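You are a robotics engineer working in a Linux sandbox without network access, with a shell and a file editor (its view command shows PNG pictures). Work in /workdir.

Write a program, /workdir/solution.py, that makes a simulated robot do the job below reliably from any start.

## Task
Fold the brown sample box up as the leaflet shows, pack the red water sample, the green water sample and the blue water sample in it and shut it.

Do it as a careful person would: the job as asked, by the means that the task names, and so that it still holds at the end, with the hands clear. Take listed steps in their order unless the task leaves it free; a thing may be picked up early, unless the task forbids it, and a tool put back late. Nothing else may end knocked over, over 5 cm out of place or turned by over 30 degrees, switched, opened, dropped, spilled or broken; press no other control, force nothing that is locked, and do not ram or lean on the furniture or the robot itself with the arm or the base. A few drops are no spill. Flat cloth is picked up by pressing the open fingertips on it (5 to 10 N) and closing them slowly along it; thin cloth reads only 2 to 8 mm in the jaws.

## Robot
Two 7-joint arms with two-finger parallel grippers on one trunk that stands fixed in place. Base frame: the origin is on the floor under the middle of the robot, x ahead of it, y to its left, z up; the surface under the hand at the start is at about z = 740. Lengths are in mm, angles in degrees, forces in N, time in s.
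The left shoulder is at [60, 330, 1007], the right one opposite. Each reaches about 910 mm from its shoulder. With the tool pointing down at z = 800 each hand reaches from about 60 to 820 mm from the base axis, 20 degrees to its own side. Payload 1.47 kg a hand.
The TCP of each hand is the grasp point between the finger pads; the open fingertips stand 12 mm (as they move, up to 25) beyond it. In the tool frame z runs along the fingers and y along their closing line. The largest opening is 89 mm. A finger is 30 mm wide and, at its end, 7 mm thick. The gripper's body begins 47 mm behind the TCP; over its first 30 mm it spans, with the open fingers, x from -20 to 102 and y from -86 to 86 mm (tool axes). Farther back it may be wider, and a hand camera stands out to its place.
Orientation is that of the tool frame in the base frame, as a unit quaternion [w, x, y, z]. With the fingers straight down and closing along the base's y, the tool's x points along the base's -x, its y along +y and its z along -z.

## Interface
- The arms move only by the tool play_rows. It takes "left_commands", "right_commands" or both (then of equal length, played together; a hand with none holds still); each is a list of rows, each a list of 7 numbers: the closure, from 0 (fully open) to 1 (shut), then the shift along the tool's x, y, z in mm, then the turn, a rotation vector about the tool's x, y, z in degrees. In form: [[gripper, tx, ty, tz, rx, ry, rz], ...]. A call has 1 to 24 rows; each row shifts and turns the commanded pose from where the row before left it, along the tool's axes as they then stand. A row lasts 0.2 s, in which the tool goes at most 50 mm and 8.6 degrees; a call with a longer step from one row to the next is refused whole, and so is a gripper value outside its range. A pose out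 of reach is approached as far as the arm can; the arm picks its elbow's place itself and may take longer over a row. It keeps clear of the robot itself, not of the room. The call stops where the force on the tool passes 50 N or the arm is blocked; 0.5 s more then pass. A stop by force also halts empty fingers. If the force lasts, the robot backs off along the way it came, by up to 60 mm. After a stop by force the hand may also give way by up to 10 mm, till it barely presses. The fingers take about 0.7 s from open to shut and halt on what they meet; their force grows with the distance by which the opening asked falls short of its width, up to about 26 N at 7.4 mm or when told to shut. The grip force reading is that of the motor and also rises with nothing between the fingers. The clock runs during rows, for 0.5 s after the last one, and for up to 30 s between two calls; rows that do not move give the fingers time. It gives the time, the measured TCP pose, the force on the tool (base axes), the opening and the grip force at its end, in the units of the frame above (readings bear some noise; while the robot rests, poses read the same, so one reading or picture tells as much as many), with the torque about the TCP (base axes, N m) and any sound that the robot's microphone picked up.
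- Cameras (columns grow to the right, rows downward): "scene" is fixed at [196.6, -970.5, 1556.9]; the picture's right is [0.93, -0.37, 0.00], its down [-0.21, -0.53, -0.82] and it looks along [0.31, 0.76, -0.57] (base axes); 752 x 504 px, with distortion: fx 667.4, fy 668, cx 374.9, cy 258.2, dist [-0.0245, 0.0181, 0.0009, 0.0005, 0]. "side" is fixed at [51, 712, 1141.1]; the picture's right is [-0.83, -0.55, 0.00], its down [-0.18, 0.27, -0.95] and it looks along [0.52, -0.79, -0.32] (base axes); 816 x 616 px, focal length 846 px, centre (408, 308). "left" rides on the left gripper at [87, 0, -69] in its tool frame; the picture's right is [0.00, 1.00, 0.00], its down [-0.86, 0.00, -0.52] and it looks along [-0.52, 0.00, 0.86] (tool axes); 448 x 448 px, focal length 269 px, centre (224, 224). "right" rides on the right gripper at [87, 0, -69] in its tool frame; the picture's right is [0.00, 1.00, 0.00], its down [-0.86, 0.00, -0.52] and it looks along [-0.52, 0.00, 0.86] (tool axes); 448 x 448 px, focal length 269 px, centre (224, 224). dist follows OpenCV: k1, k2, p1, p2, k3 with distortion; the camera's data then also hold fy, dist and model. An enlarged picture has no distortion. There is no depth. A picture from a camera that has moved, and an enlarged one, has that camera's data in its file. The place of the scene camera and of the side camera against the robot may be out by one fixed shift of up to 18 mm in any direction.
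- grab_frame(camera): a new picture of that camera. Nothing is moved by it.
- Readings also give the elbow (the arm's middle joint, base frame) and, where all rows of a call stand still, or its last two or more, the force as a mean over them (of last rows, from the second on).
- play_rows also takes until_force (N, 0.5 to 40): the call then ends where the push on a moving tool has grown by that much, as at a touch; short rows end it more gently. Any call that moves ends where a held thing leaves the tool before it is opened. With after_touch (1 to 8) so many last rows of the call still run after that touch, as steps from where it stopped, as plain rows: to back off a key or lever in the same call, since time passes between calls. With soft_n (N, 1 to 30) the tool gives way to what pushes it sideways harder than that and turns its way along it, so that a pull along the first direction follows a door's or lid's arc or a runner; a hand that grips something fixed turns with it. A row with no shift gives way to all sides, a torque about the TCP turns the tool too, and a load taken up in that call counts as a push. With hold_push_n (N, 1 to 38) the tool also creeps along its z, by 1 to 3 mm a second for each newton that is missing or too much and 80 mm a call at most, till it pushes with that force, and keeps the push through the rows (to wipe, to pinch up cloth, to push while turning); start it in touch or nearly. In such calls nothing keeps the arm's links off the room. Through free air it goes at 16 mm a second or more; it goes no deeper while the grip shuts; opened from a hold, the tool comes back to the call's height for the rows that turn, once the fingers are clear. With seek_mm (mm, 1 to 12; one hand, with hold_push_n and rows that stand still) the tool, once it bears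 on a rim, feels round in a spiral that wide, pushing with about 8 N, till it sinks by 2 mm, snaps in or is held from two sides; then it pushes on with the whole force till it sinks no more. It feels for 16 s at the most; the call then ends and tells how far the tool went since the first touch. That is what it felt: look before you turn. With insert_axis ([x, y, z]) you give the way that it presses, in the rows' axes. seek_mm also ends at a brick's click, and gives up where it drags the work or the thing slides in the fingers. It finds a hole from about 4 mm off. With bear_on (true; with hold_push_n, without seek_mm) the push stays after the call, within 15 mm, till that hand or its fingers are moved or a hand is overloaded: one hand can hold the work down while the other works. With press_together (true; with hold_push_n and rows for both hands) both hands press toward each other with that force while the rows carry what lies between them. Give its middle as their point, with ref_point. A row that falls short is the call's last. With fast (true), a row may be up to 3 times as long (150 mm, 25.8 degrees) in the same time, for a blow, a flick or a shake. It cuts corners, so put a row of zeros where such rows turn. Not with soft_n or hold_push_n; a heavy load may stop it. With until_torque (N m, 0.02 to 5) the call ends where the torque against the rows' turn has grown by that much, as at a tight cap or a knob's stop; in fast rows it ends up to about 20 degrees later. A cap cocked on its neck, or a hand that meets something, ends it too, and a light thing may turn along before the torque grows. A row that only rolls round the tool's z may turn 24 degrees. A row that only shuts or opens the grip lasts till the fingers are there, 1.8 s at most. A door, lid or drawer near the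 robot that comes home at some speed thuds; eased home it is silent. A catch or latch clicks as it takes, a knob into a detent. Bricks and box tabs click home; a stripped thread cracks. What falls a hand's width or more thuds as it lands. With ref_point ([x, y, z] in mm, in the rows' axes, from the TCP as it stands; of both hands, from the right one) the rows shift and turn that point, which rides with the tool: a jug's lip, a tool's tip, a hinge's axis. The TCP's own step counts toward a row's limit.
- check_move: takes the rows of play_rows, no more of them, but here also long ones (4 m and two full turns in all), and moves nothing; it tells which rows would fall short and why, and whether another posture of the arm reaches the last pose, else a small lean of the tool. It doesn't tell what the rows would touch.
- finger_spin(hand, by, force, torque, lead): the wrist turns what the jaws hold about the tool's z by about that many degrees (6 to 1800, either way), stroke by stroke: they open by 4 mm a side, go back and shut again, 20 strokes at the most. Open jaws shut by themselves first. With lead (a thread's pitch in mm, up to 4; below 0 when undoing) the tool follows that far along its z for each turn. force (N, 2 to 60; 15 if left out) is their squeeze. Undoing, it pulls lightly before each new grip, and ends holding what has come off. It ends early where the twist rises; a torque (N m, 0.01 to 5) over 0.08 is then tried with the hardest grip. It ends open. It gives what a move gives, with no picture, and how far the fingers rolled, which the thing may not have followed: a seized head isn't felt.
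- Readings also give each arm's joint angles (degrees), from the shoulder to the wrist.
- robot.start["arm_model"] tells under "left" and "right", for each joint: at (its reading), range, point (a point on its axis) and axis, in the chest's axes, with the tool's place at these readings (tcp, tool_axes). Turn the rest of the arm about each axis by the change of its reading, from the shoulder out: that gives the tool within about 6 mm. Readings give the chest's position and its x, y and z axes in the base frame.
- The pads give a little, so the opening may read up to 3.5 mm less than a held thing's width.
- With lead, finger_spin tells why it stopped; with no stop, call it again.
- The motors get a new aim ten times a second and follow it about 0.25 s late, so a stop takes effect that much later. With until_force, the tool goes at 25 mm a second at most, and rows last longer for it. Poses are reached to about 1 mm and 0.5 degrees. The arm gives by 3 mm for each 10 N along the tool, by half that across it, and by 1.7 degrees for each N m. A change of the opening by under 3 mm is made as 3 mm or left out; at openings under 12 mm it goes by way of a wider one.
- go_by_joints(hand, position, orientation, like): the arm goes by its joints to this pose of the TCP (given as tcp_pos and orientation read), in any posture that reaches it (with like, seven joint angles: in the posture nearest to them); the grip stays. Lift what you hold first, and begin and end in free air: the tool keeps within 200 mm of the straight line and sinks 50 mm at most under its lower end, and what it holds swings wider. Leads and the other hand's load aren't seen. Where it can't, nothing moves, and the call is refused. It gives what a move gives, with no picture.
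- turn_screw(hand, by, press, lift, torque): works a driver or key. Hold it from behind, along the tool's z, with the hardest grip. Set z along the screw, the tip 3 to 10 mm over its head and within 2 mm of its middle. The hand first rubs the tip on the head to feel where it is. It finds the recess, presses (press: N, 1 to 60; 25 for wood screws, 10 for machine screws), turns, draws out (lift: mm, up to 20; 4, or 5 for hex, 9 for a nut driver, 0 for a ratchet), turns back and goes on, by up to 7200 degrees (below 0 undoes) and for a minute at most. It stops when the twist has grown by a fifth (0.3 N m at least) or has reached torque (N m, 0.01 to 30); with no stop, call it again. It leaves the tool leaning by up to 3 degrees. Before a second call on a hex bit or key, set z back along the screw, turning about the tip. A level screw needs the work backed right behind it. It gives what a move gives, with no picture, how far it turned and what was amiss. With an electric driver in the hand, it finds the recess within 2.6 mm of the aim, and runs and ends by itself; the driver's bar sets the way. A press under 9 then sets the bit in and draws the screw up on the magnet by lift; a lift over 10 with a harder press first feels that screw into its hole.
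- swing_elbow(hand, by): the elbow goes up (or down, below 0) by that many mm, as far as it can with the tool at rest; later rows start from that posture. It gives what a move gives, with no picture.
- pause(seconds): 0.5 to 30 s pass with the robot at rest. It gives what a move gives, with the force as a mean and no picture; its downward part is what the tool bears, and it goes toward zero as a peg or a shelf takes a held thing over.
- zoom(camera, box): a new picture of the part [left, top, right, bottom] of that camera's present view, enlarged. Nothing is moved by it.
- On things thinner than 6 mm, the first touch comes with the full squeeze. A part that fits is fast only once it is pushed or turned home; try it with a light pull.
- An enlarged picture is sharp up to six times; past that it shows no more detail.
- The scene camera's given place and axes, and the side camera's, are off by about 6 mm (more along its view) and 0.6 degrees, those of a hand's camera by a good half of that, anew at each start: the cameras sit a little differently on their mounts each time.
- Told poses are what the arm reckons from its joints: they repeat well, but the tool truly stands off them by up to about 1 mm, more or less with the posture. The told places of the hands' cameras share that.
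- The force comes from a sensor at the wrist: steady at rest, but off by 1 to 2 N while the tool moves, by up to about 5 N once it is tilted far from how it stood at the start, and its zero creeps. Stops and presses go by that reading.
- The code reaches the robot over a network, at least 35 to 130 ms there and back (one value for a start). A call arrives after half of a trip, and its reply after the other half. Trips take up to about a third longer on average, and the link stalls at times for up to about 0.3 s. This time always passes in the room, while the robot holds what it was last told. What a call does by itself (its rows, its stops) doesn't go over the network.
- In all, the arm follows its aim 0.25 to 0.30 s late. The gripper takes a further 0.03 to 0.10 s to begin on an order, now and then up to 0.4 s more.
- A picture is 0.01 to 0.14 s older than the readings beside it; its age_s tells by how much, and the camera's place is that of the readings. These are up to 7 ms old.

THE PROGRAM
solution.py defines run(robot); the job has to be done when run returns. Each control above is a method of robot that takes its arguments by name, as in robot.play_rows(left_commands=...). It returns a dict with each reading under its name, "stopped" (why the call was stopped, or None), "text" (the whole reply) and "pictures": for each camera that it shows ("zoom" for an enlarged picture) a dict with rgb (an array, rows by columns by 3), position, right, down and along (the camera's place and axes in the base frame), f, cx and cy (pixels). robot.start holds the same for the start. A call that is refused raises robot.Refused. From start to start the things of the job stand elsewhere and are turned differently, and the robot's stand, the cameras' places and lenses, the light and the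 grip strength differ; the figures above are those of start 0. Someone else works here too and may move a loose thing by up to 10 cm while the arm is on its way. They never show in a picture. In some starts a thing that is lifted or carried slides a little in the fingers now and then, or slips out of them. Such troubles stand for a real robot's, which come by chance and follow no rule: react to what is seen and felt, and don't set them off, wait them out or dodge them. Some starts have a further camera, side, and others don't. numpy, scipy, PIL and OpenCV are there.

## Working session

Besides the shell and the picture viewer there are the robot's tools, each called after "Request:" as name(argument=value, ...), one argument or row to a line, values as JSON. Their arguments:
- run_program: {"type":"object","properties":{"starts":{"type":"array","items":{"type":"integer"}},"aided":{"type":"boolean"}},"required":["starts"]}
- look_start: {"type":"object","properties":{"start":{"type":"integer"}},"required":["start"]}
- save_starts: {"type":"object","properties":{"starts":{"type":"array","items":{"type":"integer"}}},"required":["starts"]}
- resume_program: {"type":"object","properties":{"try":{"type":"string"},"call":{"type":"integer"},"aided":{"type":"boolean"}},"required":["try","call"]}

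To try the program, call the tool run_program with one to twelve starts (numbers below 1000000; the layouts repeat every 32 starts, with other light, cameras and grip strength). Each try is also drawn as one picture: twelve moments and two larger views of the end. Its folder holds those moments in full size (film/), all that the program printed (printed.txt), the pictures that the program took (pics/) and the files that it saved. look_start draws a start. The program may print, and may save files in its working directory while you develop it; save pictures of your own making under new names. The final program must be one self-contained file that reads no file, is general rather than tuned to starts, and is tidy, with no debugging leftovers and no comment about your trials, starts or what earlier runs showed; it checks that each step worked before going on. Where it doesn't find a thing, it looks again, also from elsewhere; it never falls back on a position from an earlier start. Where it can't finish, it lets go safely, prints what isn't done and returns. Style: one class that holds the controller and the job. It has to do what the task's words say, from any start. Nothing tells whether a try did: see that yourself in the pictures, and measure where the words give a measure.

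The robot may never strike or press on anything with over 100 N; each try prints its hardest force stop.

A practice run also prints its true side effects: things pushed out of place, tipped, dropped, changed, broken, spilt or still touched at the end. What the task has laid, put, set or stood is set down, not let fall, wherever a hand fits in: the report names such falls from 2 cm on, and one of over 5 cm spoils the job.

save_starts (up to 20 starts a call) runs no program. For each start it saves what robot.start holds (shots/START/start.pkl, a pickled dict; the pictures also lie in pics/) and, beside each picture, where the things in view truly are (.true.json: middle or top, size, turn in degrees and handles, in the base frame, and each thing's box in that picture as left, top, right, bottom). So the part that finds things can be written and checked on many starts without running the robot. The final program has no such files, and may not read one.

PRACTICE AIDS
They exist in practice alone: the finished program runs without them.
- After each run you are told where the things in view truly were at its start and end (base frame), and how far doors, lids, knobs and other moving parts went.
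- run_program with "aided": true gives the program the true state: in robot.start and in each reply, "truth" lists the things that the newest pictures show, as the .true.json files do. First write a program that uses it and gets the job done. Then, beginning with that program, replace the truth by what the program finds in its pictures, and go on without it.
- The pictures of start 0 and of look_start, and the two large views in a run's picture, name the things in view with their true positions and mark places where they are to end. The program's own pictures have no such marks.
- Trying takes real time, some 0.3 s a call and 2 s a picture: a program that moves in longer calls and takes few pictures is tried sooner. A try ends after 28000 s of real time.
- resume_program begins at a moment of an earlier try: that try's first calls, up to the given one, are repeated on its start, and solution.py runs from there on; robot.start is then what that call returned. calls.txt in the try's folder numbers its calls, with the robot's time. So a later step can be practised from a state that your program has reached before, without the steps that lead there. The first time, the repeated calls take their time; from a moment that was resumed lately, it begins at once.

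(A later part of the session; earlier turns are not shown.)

```bash
cd /workdir && wc -l src/*.py && cat src/00_head.py
```

```text
  223 src/00_head.py
  349 src/10_arms.py
   56 src/20_box.py
  320 src/25_see.py
  256 src/30_fold.py
  105 src/40_lid.py
  112 src/50_samples.py
   99 src/60_place.py
  177 src/70_job.py
    4 src/90_run.py
 1701 total
"""Folds the sample box, packs the three water samples and shuts it.

Box frame: origin on the table under the middle of the box's floor, x across the blank, y towards the lid, z up.
Lengths are in mm, angles in degrees, forces in N.
"""
import itertools
import re
from contextlib import contextmanager, suppress
from types import SimpleNamespace

import cv2
import numpy as np
from scipy import ndimage, optimize
from scipy.spatial import distance
from scipy.spatial.transform import Rotation

HANDS = ("left", "right")
UP = np.array([0.0, 0.0, 1.0])
TABLE = 740.0
FULL_OPEN = 88.9
FINGER_HALF, FINGER_THICK = 15.0, 7.0
HOLD, BITE, SEAT = 28.0, 9.5, 40.0  # forces: holding the blank, catching an edge, seating the tabs
GIVE_ACROSS, GIVE_ALONG = 0.53, 0.3  # mm that a fingertip yields per newton

CARD = 2.6
HALF_X, HALF_Y, WALL = 81.5, 66.5, 43.0
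EAR_HINGE = 63.3
LID_HALF, LID_HINGE, FLAP_HINGE = 77.0, 109.6, 232.6
TUCK = 7.0  # how far the flap is pushed beyond its place, for what card and fingers yield
SAMPLE, SAMPLE_LENGTH = 28.0, 75.0
SLOTS = {"red": -45.0, "green": 0.0, "blue": 45.0}
SIDES = {"left": -1, "right": 1}
EARS = [f"{side} {end} ear" for end in ("back", "front") for side in SIDES]
LOCKED = dict.fromkeys(["front wall", "wall top", "inner wall", "left side", "right side", *EARS[2:]], 90.0)  # once the tabs are in

# The steps in their order, named after the panel that they move: the angles at which they leave the creases,
# and the least sum of these angles with which the step counts as done.
FOLDS = {
    **{f"{side} side": ({f"{side} side": 88.0}, 74.0) for side in SIDES},
    **{ear: ({ear: 90.0}, 70.0) for ear in EARS},
    "inner wall": ({"wall top": 12.0, "inner wall": 78.0}, 60.0),
    "front wall": ({"front wall": 51.0, "wall top": 12.0, "inner wall": 78.0}, 105.0),
    "wall top": ({"front wall": 90.0, "wall top": 90.0, "inner wall": 90.0}, 230.0),
    **{f"{side} wing": ({f"{side} wing": 94.0}, 72.0) for side in SIDES},
    "flap": ({"flap": 54.0}, 36.0),
    "back wall": ({"back wall": 49.0, "lid": 23.0}, 52.0),
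    "lid": ({"back wall": 88.0, "lid": 94.0}, 170.0),
}

# Places from which the hands look at a spot: how far ahead of it, how far to their own side, and their heading.
VIEWPOINTS = ((-30, 190, 90), (0, 230, 200), (40, 160, 20))


def blank_panels():
    """Each panel's parent, a point on its crease, the way from the crease to its edge, and its outline when flat."""
    def mirrored(half):
        return half + [(-x, y) for x, y in reversed(half)]

    panels = {
        "floor": (None, (0, 0), (1, 0), mirrored([(81.5, -66.5), (81.5, 66.5)])),
        "front wall": ("floor", (0, -66.5), (0, -1), mirrored([(83, -109.6), (83, -66.5)])),
        "wall top": ("front wall", (0, -109.6), (0, -1), mirrored([(79, -116.5), (79, -109.6)])),
        "inner wall": ("wall top", (0, -116.5), (0, -1),
                       mirrored([(28, -158.5), (28, -161.3), (62, -161.3), (62, -158.5), (76, -158.5), (79, -116.5)])),
        "back wall": ("floor", (0, 66.5), (0, 1), mirrored([(81.5, 66.5), (81.5, 109.6)])),
        "lid": ("back wall", (0, 109.6), (0, 1), mirrored([(77, 109.6), (77, 232.6)])),
        "flap": ("lid", (0, 232.6), (0, 1), mirrored([(72, 232.6), (61, 267)])),
    }
    for name, s in (("left", -1), ("right", 1)):
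        for part, parent, crease, out, outline in (
                ("side", "floor", (81.5, 0), (1, 0), [(81.5, -63.3), (124.5, -63.3), (124.5, 63.3), (81.5, 63.3)]),
                ("front ear", name + " side", (103, -63.3), (0, -1),
                 [(84.5, -119.6), (113, -119.6), (123, -100), (123, -63.3), (84.5, -63.3)]),
                ("back ear", name + " side", (103, 63.3), (0, 1),
                 [(84.5, 63.3), (123, 63.3), (123, 94), (113, 113), (84.5, 113)]),
                ("wing", "lid", (77, 186), (1, 0),
                 [(77, 114), (87, 118.5), (97, 128.5), (107.5, 144), (112, 160), (112, 213), (77, 226)])):
            panels[f"{name} {part}"] = (parent, (s * crease[0], crease[1]), (s * out[0], out[1]),
                                        [(s * x, y) for x, y in outline[::s]])
    return panels


def rim_points(panels):
    """Points along the outlines of the flat panels: the panel's number, the point and the way the outline runs."""
    rows = []
    for number, (_, _, _, outline) in enumerate(panels.values()):
        corners = np.array(outline, float)
        for a, b in zip(corners, np.roll(corners, -1, axis=0)):
            length = np.linalg.norm(b - a)
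            count = int(length / 6)
            rows += [(number, *(a + (b - a) * (k + 0.5) / count), 0, *(b - a) / length, 0) for k in range(count)]
    rows = np.array(rows)
    return rows[:, 0].astype(int), rows[:, 1:4], rows[:, 4:7]


def rim_creases(panels):
    """For each rim point, the number of the panel on whose crease it lies; 0 on a cut edge."""
    creases = np.zeros(len(RIM_PANEL), int)
    for number, (parent, crease, out, _) in list(enumerate(panels.values()))[1:]:
        creases[np.isin(RIM_PANEL, (number, NAMES.index(parent))) & (np.abs((RIM_POINT[:, :2] - crease) @ out) < 0.1)] = number
    return creases


def panel_chart(panels):
    """The flat blank, a cell a millimetre with the origin at (300, 300): each cell's panel number, or -1."""
    chart = np.full((600, 600), -1, np.int16)
    for number, (_, _, _, outline) in enumerate(panels.values()):
        cv2.fillPoly(chart, [np.int32(np.round(outline)) + 300], number)
    return chart


PANELS = blank_panels()
NAMES = list(PANELS)
RIM_PANEL, RIM_POINT, RIM_WAY = rim_points(PANELS)
RIM_CREASE, CHART = rim_creases(PANELS), panel_chart(PANELS)
# Points round the coloured parts of a lying sample: its label, and the rim of its cap.
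SAMPLE_POINTS = np.array([*((x, y, z) for x, z in ((-36, 27.5), (18, 27.5), (18, 0.5), (-16, 0.5)) for y in (-13.5, 13.5)),
                          *((37.5, 11 * np.cos(a), 14 + 11 * np.sin(a)) for a in np.arange(12) * np.pi / 6)])
CELL = 4.0
MAP = np.stack(np.meshgrid(np.arange(120, 1040, CELL), np.arange(-600, 600, CELL)), -1)


class Trouble(Exception):
    """A step that could not be completed."""


def vec(*values):
    return np.array(values, float)


def unit(v):
    return np.asarray(v, float) / np.linalg.norm(v)


def sin(angle):
    return np.sin(np.radians(angle))


def cos(angle):
    return np.cos(np.radians(angle))


def wrap(angle):
    return (angle + 180.0) % 360.0 - 180.0


def heading(v):
    return float(np.degrees(np.arctan2(v[1], v[0])))


def level(angle):
    return vec(cos(angle), sin(angle), 0.0)


def turn(rotvec):
    return Rotation.from_rotvec(rotvec, degrees=True).as_matrix()


def turn_of(matrix):
    return Rotation.from_matrix(matrix).as_rotvec(degrees=True)


def tool_axes(spin, lean=(0.0, 0.0, 0.0)):
    """Fingers down with the camera towards the heading `spin`, then the wrist leant along the level vector `lean`."""
    x = level(spin)
    return turn(np.cross(UP, lean)) @ np.column_stack([x, np.cross(-UP, x), -UP])


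def spin_and_lean(axes):
    side = np.cross(UP, -axes[:, 2])
    size = np.linalg.norm(side)
    tilt = side / size * np.degrees(np.arctan2(size, -axes[2, 2])) if size > 1e-9 else np.zeros(3)
    return heading(turn(-tilt) @ axes[:, 0]), np.cross(tilt, UP)


def tip_reach(opening):
    """How far the fingertips stand beyond the TCP: the fingers swing on 55 mm links."""
    return np.sqrt(55.0 ** 2 - (opening / 2 - 9.0) ** 2) - 30.0


def grip_pose(point, axes, opening, towards=None):
    """The pose that brings the middle between the tips to `point`, or the pad's end of the finger lying `towards`."""
    offset = axes[:, 2] * tip_reach(opening)
    if towards is not None:
        offset = offset + axes[:, 1] * np.sign(axes[:, 1] @ towards) * opening / 2
    return point - offset, axes, opening


def hand_balls(opening):
    """Balls (x, y, z, radius) in the tool frame that cover the hand."""
    half, tip = opening / 2, tip_reach(opening)
    balls = [(87, 0, -76, 21), (60, 0, -100, 10), (-50, 0, -112, 27), (0, 0, -66, 22), (0, 0, -135, 42),
             (0, 0, -170, 43), (0, 0, -210, 45), (0, 0, -250, 47)]
    for s in (-1, 1):
        balls += [(x, s * (half + 4), tip - 6, 6) for x in (-9, 0, 9)]
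        balls += [(x, s * (half + 7), tip - back, 8) for x in (-7, 7) for back in (16, 29)]
        balls += [(0, s * (half + 12), tip - 44, 14), (0, s * (half + 26), tip - 59, 13),
                  (0, s * (44 + 0.66 * half), -50 - 0.2 * half, 13), (0, s * 31, -68, 24), (0, s * 22, -102, 33)]
    return np.array(balls, float)


def pick(image, pixels):
    """The image's values at fractional (column, row) places; zero outside it."""
    return ndimage.map_coordinates(image, [pixels[..., 1], pixels[..., 0]], order=1)


def slope_of(image):
    return np.stack(np.gradient(image)[::-1], -1)


def gap_between(a, b):
    a, b = a.reshape(-1, 4), b.reshape(-1, 4)
    return float((distance.cdist(a[:, :3], b[:, :3]) - a[:, 3:] - b[:, 3]).min())


def outside(polygon, points):
    """How far level points lie outside a convex polygon."""
    return vec(*(-cv2.pointPolygonTest(polygon, (float(x), float(y)), True) for x, y in points))


class BoxPacker:
    """The controller of both arms, and the job."""
```

```bash
cd /workdir && cat src/10_arms.py
```

```text
    def __init__(self, robot):
        self.robot, self.reading, self.model = robot, robot.start, robot.start["arm_model"]
        self.chest = vec(*self.reading["chest position"]), np.array(self.reading["chest axes"], float).T
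        self.aim = {hand: self.pose(hand) for hand in HANDS}
        self.bearing, self.carrier, self.girth = set(), None, 68.0
        self.table, self.borders, self.leaflet = TABLE, [], None
        self.mounts = {hand: np.zeros(6) for hand in HANDS}
        self.centre, self.yaw, self.angles = vec(500, 0), 0.0, {}
        self.samples, self.packed, self.unseen = {}, set(), []
        self.todo = list(FOLDS)

    # ---- Arm control. A pose is (TCP, tool axes, opening). ----

    def pose(self, hand):
        w, x, y, z = self.reading[hand + "_orientation"]
        return (vec(*self.reading[hand + "_tcp_pos"]), Rotation.from_quat([x, y, z, w]).as_matrix(),
                float(np.clip(self.reading[hand + "_grip_width"], 0.0, FULL_OPEN)))

    def force(self, hand):
        return vec(*self.reading[hand + "_ft_force"])

    def joints(self, hand):
        return vec(*self.reading[hand + "_joint angles"])

    def resync(self, hand):
        self.aim[hand] = self.pose(hand)[:2] + (self.aim[hand][2],)

    def play(self, tracks, **options):
        """Plays one pose per row for each hand; returns why it was stopped, or None."""
        count = max(map(len, tracks.values()))
        for first in range(0, count, 24):
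            commands = {}
            for hand, track in tracks.items():
                rows = []
                for pose in (list(track) + [track[-1]] * (count - len(track)))[first:first + 24]:
                    point, axes, _ = self.aim[hand]
                    closure = np.clip(1 - pose[2] / FULL_OPEN, 0, 1)
                    rows.append([float(v) for v in (closure, *(axes.T @ (pose[0] - point)), *turn_of(axes.T @ pose[1]))])
                    self.aim[hand] = pose
                commands[hand + "_commands"] = rows
            self.reading = self.robot.play_rows(**commands, **options)
            if self.reading["stopped"]:
                row = re.search(r"row (\d+)", self.reading["stopped"])
                self.rows_done = first + (int(row.group(1)) if row else len(rows))
                for hand, track in tracks.items():
                    self.aim[hand] = self.pose(hand)[:2] + (track[min(self.rows_done, len(track)) - 1][2],)
                return self.reading["stopped"]
        return None

    def stroke(self, hand, track):
        """Plays a track to its end; card may come and go between the fingers on the way."""
        while True:
            track = self.between(self.aim[hand], track[:1]) + list(track[1:])
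            stop = self.play({hand: track})
            if stop is None:
                return
            if "held thing" not in stop:
                raise Trouble(f"the {hand} hand is blocked")
            track = track[min(self.rows_done, len(track) - 1):]

    @staticmethod
    def between(start, goals, step=45.0, degrees=8.0):
        """Rows along straight lines from `start` through the goals."""
        track = []
        for goal in goals:
            shift, rotation = goal[0] - start[0], turn_of(start[1].T @ goal[1])
            count = int(np.ceil(max(np.linalg.norm(shift) / step, np.linalg.norm(rotation) / degrees, 1)))
            for k in np.arange(1, count + 1) / count:
                track.append((start[0] + k * shift, start[1] @ turn(k * rotation), start[2] + k * (goal[2] - start[2])))
            start = goal
        return track

    def move(self, hand, goals, step=45.0):
        self.stroke(hand, self.between(self.aim[hand], goals, step))

    def shifted(self, hand, shift):
        point, axes, opening = self.aim[hand]
        return point + shift, axes, opening

    def set_opening(self, hand, opening):
        self.play({hand: [self.aim[hand][:2] + (opening,)]})

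    def wait(self, seconds):
        self.reading = self.robot.pause(seconds=seconds)

    def touch(self, hand, shift, force=3.0, step=2.0):
        """Moves by up to `shift` until something is felt; tells whether it was."""
        before, way = self.force(hand), unit(shift)
        if self.play({hand: self.between(self.aim[hand], [self.shifted(hand, shift)], step)}, until_force=force) is None:
            return False
        give = GIVE_ALONG if abs(way[2]) > 0.7 else GIVE_ACROSS
        self.aim[hand] = self.shifted(hand, way * give * max(0.0, (before - self.force(hand)) @ way))
        return True

    def bear_down(self, hand, force):
        """Presses straight down from just above a surface and keeps pressing."""
        down = [float(v) for v in -self.aim[hand][1][2]]
        for _ in range(3):
            self.play({hand: [self.aim[hand]] * 5}, hold_push_n=force, bear_on=True, insert_axis=down)
            self.resync(hand)
            self.aim[hand] = self.shifted(hand, -UP * GIVE_ALONG * self.force(hand)[2])
            self.bearing.add(hand)
            if self.force(hand)[2] > 0.7 * force:
                return
        raise Trouble("the holding hand finds nothing to press on")

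    def heard(self, sound):
        return sum(line.count(sound) for line in self.reading["text"].splitlines() if line.startswith("heard"))

    def settle(self, hands):
        """In free air the readings show the true commanded pose; tells whether that is where it was meant to be."""
        there = True
        for hand in hands:
            (point, axes, _), (aim, aim_axes, _) = self.pose(hand), self.aim[hand]
            if np.linalg.norm(point - aim) > 1.5 or np.linalg.norm(turn_of(axes.T @ aim_axes)) > 0.8:
                self.resync(hand)
                there = False
        return there

    # ---- Kinematics, for choosing how to hold the hands. ----

    def forward(self, hand, joints):
        """TCP, tool axes, joint points and joint axes for a batch of joint angles."""
        model = self.model[hand]
        count = len(joints)
        rotation, shift = np.tile(self.chest[1], (count, 1, 1)), np.tile(self.chest[0], (count, 1))
        points, axes = [], []
        for k in range(7):
            point, axis = vec(*model["point"][k]), unit(model["axis"][k])
            points.append(rotation @ point + shift)
            axes.append(rotation @ axis)
            rotation = rotation @ turn(np.outer(joints[:, k] - model["at"][k], axis))
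            shift = points[-1] - rotation @ point
        return (rotation @ vec(*model["tcp"]) + shift, rotation @ np.array(model["tool_axes"]).T,
                np.stack(points, 1), np.stack(axes, 1))

    def inverse(self, hand, poses):
        """Elbow-up joint angles for each pose, the joint points, and a margin that is negative out of reach."""
        goal, goal_axes = np.array([p[0] for p in poses]), np.array([p[1] for p in poses])
        model = self.model[hand]
        shoulder = self.chest[0] + self.chest[1] @ model["point"][0]
        sense = np.sign(model["axis"][0][2])
        wrist = goal - 247.0 * goal_axes[:, :, 2] - shoulder
        bearing = np.degrees(np.arctan2(wrist[:, 1], wrist[:, 0]))
        joints = np.tile(vec(0, 10, 0, 110, 0, 60, 0), (len(poses), 1))
        joints[:, 0] = sense * bearing
        seed_axes = self.forward(hand, joints)[1]
        roll = np.einsum("nij,ni->nj", seed_axes, goal_axes[:, :, 0])
        joints[:, 6] = sense * np.degrees(np.arctan2(roll[:, 1], roll[:, 0]))
        free = [0, 1, 3, 4, 5, 6]
        for _ in range(18):
            tcp, axes, points, joint_axes = self.forward(hand, joints)
            error = np.hstack([goal - tcp, 200 * np.radians(turn_of(goal_axes @ axes.transpose(0, 2, 1)))])
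            jacobian = np.concatenate([np.cross(joint_axes, tcp[:, None] - points), 200 * joint_axes], 2)[:, free]
            normal = jacobian @ jacobian.transpose(0, 2, 1) + 100.0 * np.eye(6)
            change = np.degrees(np.linalg.solve(normal, jacobian @ error[:, :, None])[:, :, 0])
            joints[:, free] += change / np.maximum(1, np.abs(change).max(1, keepdims=True) / 25)
        joints[:, 6] = wrap(joints[:, 6])
        limits = np.array(model["range"])
        margin = np.minimum(joints - limits[:, 0], limits[:, 1] - joints).min(1)
        margin = np.minimum(margin, 636.0 - np.linalg.norm(points[:, 5] - points[:, 1], axis=1))
        miss = np.linalg.norm(error, axis=1)
        return joints, points, np.where(miss > 3, -10 - miss, margin)

    def arm_balls(self, pose, points=None):
        """Balls in the base frame that cover the hand and, given the joint points, the forearm with room to spare."""
        balls = hand_balls(pose[2])
        balls[:, :3] = balls[:, :3] @ pose[1].T + pose[0]
        if points is None:
            return balls
        along = points[3] - points[5]
        bend = points[3] + 77.0 * unit(np.cross(along, np.cross(points[3] - points[1], along)))
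        forearm = [*np.linspace(points[5], bend, 6), points[3]]
        return np.vstack([balls, np.column_stack([forearm, np.full(len(forearm), self.girth)])])

    def arm_at(self, hand, pose):
        return self.arm_balls(pose, self.inverse(hand, [pose])[1][0])

    def rate(self, hand, options, obstacles=None):
        """For each option (a list of poses, entered from above): its margin to the arm's limits and to obstacles,
        and the arm's balls over the first pose and at each pose."""
        height = self.headroom()
        options = [[self.raised(option[0], height), *option] for option in options]
        joints, points, margins = self.inverse(hand, [pose for option in options for pose in option])
        rated, first = [], 0
        for option in options:
            part = slice(first, first + len(option))
            margin = margins[part].min() if np.ptp(joints[part, 6]) < 200 else -10.0
            first, balls = part.stop, None
            if margin > 0:
                balls = np.array([self.arm_balls(pose, p) for pose, p in zip(option, points[part])])
                margin = min(margin, self.room_gap(balls.reshape(-1, 4)))
            if obstacles is not None and margin > 0:
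                margin = min(margin, 4 * gap_between(balls, obstacles))
            rated.append((margin, balls))
        return rated

    def efforts(self, hand, options):
        """A small cost for turning the wrist from where it is to the start of each option."""
        return 0.02 * np.abs(self.inverse(hand, [option[0] for option in options])[0][:, 6] - self.joints(hand)[6])

    def choose_one(self, options, obstacles=(), costs=0.0):
        """The best option for either hand while the other one rests, or None."""
        best = None
        for hand, other in (HANDS, HANDS[::-1]):
            rated = self.rate(hand, options, np.vstack([*obstacles, self.arm_at(other, self.rest_pose(other))]))
            for index, ((margin, _), cost) in enumerate(zip(rated, self.efforts(hand, options) + costs)):
                score = min(margin, 20.0) - cost
                if margin > 0 and (best is None or score > best.score):
                    best = SimpleNamespace(score=score, hand=hand, index=index)
        return best

    def beside(self, hand, options, other, pose):
        """The margin of each option of a hand while the other one stands at `pose`."""
        obstacle = self.arm_at(other, pose)
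        return [min(margin, gap_between(balls, obstacle), 25.0) if margin > 0 else margin
                for margin, balls in self.rate(hand, options)]

    def choose_pair(self, step):
        """The best way to share a step between a working hand and a holding hand, or None."""
        best, obstacles = None, self.box_balls()
        for worker, holder in (HANDS, HANDS[::-1]):
            works = self.rate(worker, step.options)
            if max(margin for margin, _ in works) <= 0:
                continue
            costs = self.efforts(holder, step.holds) - [0.2 * opening for (_, _, opening), in step.holds]
            holds = list(zip(self.rate(holder, step.holds, obstacles), costs))
            for index, ((work_margin, work_balls), effort) in enumerate(zip(works, self.efforts(worker, step.options))):
                if work_margin > 0 and step.helps:
                    work_margin = min(work_margin, max(self.beside(holder, step.helps[index], worker, step.options[index][-1])))
                for hold, ((hold_margin, hold_balls), hold_effort) in enumerate(holds):
                    margin, cost = min(work_margin, hold_margin, 30.0), effort + hold_effort
                    if margin > 0 and (best is None or margin - cost > best.score):
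                        margin = min(margin, gap_between(work_balls[0], hold_balls[0]),
                                     gap_between(work_balls[:step.held and step.held + 1], hold_balls[1]))
                        if margin > 0 and (best is None or margin - cost > best.score):
                            best = SimpleNamespace(score=margin - cost, margin=margin, worker=worker, index=index,
                                                   holder=holder, hold=hold, balls=np.vstack([work_balls, hold_balls]))
        return best

    def room_gap(self, balls):
        """How clear the balls are of the leaflet and the table; low fingertips must have the table under them."""
        bottoms = balls[:, 2] - balls[:, 3] - self.table
        return min((self.off_leaflet(balls[:, :3]) - balls[:, 3]).min(), 2 * bottoms[balls[:, 3] > 8].min(),
                   2 * self.on_table(balls[bottoms < 9]).min(initial=999.0))

    # ---- Travel through free air. ----

    def raised(self, pose, height):
        """The pose lifted until no part of the hand is lower than `height` over the table."""
        balls = self.arm_balls(pose)
        lift = self.table + height - (balls[:, 2] - balls[:, 3]).min()
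        return pose[0] + UP * max(lift, 0.0), pose[1], pose[2]

    def flight(self, hand, stops, step, degrees):
        """Rows through the stops, the wrist turning the way round that its last joint allows."""
        rolls = self.inverse(hand, stops)[0][:, 6]
        rolls[0] += 360 * np.round((self.joints(hand)[6] - rolls[0]) / 360)
        sense = -np.sign(self.model[hand]["axis"][0][2])
        track = []
        for a, b, roll in zip(stops, stops[1:], np.diff(rolls)):
            (spin, lean), (end_spin, end_lean) = spin_and_lean(a[1]), spin_and_lean(b[1])
            change = sense * roll + wrap(end_spin - spin - sense * roll)
            rotation = abs(change) + np.linalg.norm(end_lean - lean)
            count = int(np.ceil(max(np.linalg.norm(b[0] - a[0]) / step, rotation / degrees, 1)))
            for k in np.arange(1, count + 1) / count:
                track.append((a[0] + k * (b[0] - a[0]), tool_axes(spin + k * change, lean + k * (end_lean - lean)), b[2]))
        return track

    def rest_pose(self, hand, like=None):
        side = 1 if hand == "left" else -1
        like = like or self.aim[hand]
        point = vec(300, side * 400, self.table + 280)
        bearing = heading(point - vec(60, side * 330, 0))
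        spin = bearing + np.clip(wrap(spin_and_lean(like[1])[0] - bearing), -140, 140)
        return point, tool_axes(spin), like[2]

    def lift_off(self, hands, height=None):
        """Lifts the hands straight up."""
        tracks, height = {}, height or self.headroom()
        for hand in hands:
            goal = self.raised(self.aim[hand], height)
            if goal[0][2] > self.aim[hand][0][2] + 1:
                ease = [self.shifted(hand, 12 * UP)] if hand in self.bearing else []
                tracks[hand] = self.between(self.aim[hand], ease + [goal])
        if tracks:
            self.play(tracks)
            self.bearing -= set(tracks)
            self.settle(tracks)

    def travel(self, goals, height=None, gentle=False):
        """Brings the hands over their goals, at least `height` above the table all the way."""
        height = height or self.headroom()
        self.lift_off(goals, height)
        goals = {hand: self.raised(goal, height) for hand, goal in goals.items()}
        step, degrees = (35.0, 8.0) if gentle else (60.0, 17.0)
        for _ in range(3):
            ways, best = [], None
            for hand in HANDS:
                start, tracks = self.aim[hand], [[self.aim[hand]]]
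                if hand in goals:
                    detour = vec(370, -250 * SIDES[hand], self.table + 230), *self.rest_pose(hand, goals[hand])[1:]
                    routes = [[], [detour], [(detour[0], *start[1:]), detour]]
                    tracks = [self.flight(hand, [start, *route, goals[hand]], step, degrees) for route in routes]
                    tracks = [[start] + [self.raised(pose, height) for pose in track] for track in tracks]
                ways.append([])
                for track in tracks:
                    balls = [self.arm_balls(pose, points) for pose, points in zip(track, self.inverse(hand, track)[1])]
                    ways[-1] += [(track[:1] * delay + track[1:], balls[:1] * (delay + 1) + balls[1:]) for delay in (0, 4, 10)]
            for pair in sorted(itertools.product(*ways), key=lambda pair: max(len(track) for track, _ in pair)):
                gap = self.flight_gap([balls for _, balls in pair])
                if best is None or gap > best[0] + 1:
                    best = gap, {hand: track for hand, (track, _) in zip(HANDS, pair) if hand in goals}
                if gap > 10:
                    break
            if stop := self.play(best[1], **({} if gentle else {"fast": True})):
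                raise Trouble(stop)
            if self.settle(goals):
                return
            self.raise_elbows()
        self.girth += 8.0
        raise Trouble("a hand does not get to its place")

    def raise_elbows(self):
        """The arms let their elbows drift sideways, whereas the plans count on raised ones."""
        for hand in HANDS:
            drift = self.inverse(hand, [self.pose(hand)])[1][0, 3] - self.reading[hand + "_elbow"]
            if np.linalg.norm(drift) > 70 and drift[2] > 5:
                self.reading = self.robot.swing_elbow(hand=hand, by=float(drift[2]))

    def untwist(self):
        """Returns an arm that has flipped its wrist or shoulder to the planned posture; tells whether one had."""
        twisted = [hand for hand in HANDS if np.abs(self.joints(hand) - self.inverse(hand, [self.pose(hand)])[0][0]).max() > 100]
        for hand in twisted:
            rest = self.rest_pose(hand)
            x, y, z, w = Rotation.from_matrix(rest[1]).as_quat().tolist()
            with suppress(self.robot.Refused):
                self.reading = self.robot.go_by_joints(hand=hand, position=rest[0].tolist(), orientation=[w, x, y, z],
                                                       like=self.inverse(hand, [rest])[0][0].tolist())
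            self.resync(hand)
        return bool(twisted)

    def flight_gap(self, ways):
        """The least gap between the arms, and between them and the leaflet, as they fly these ways together."""
        gap = np.inf
        for k in range(max(map(len, ways))):
            a, b = (way[min(k, len(way) - 1)] for way in ways)
            gap = min(gap, gap_between(a, b), self.room_gap(a), self.room_gap(b))
        return gap
```

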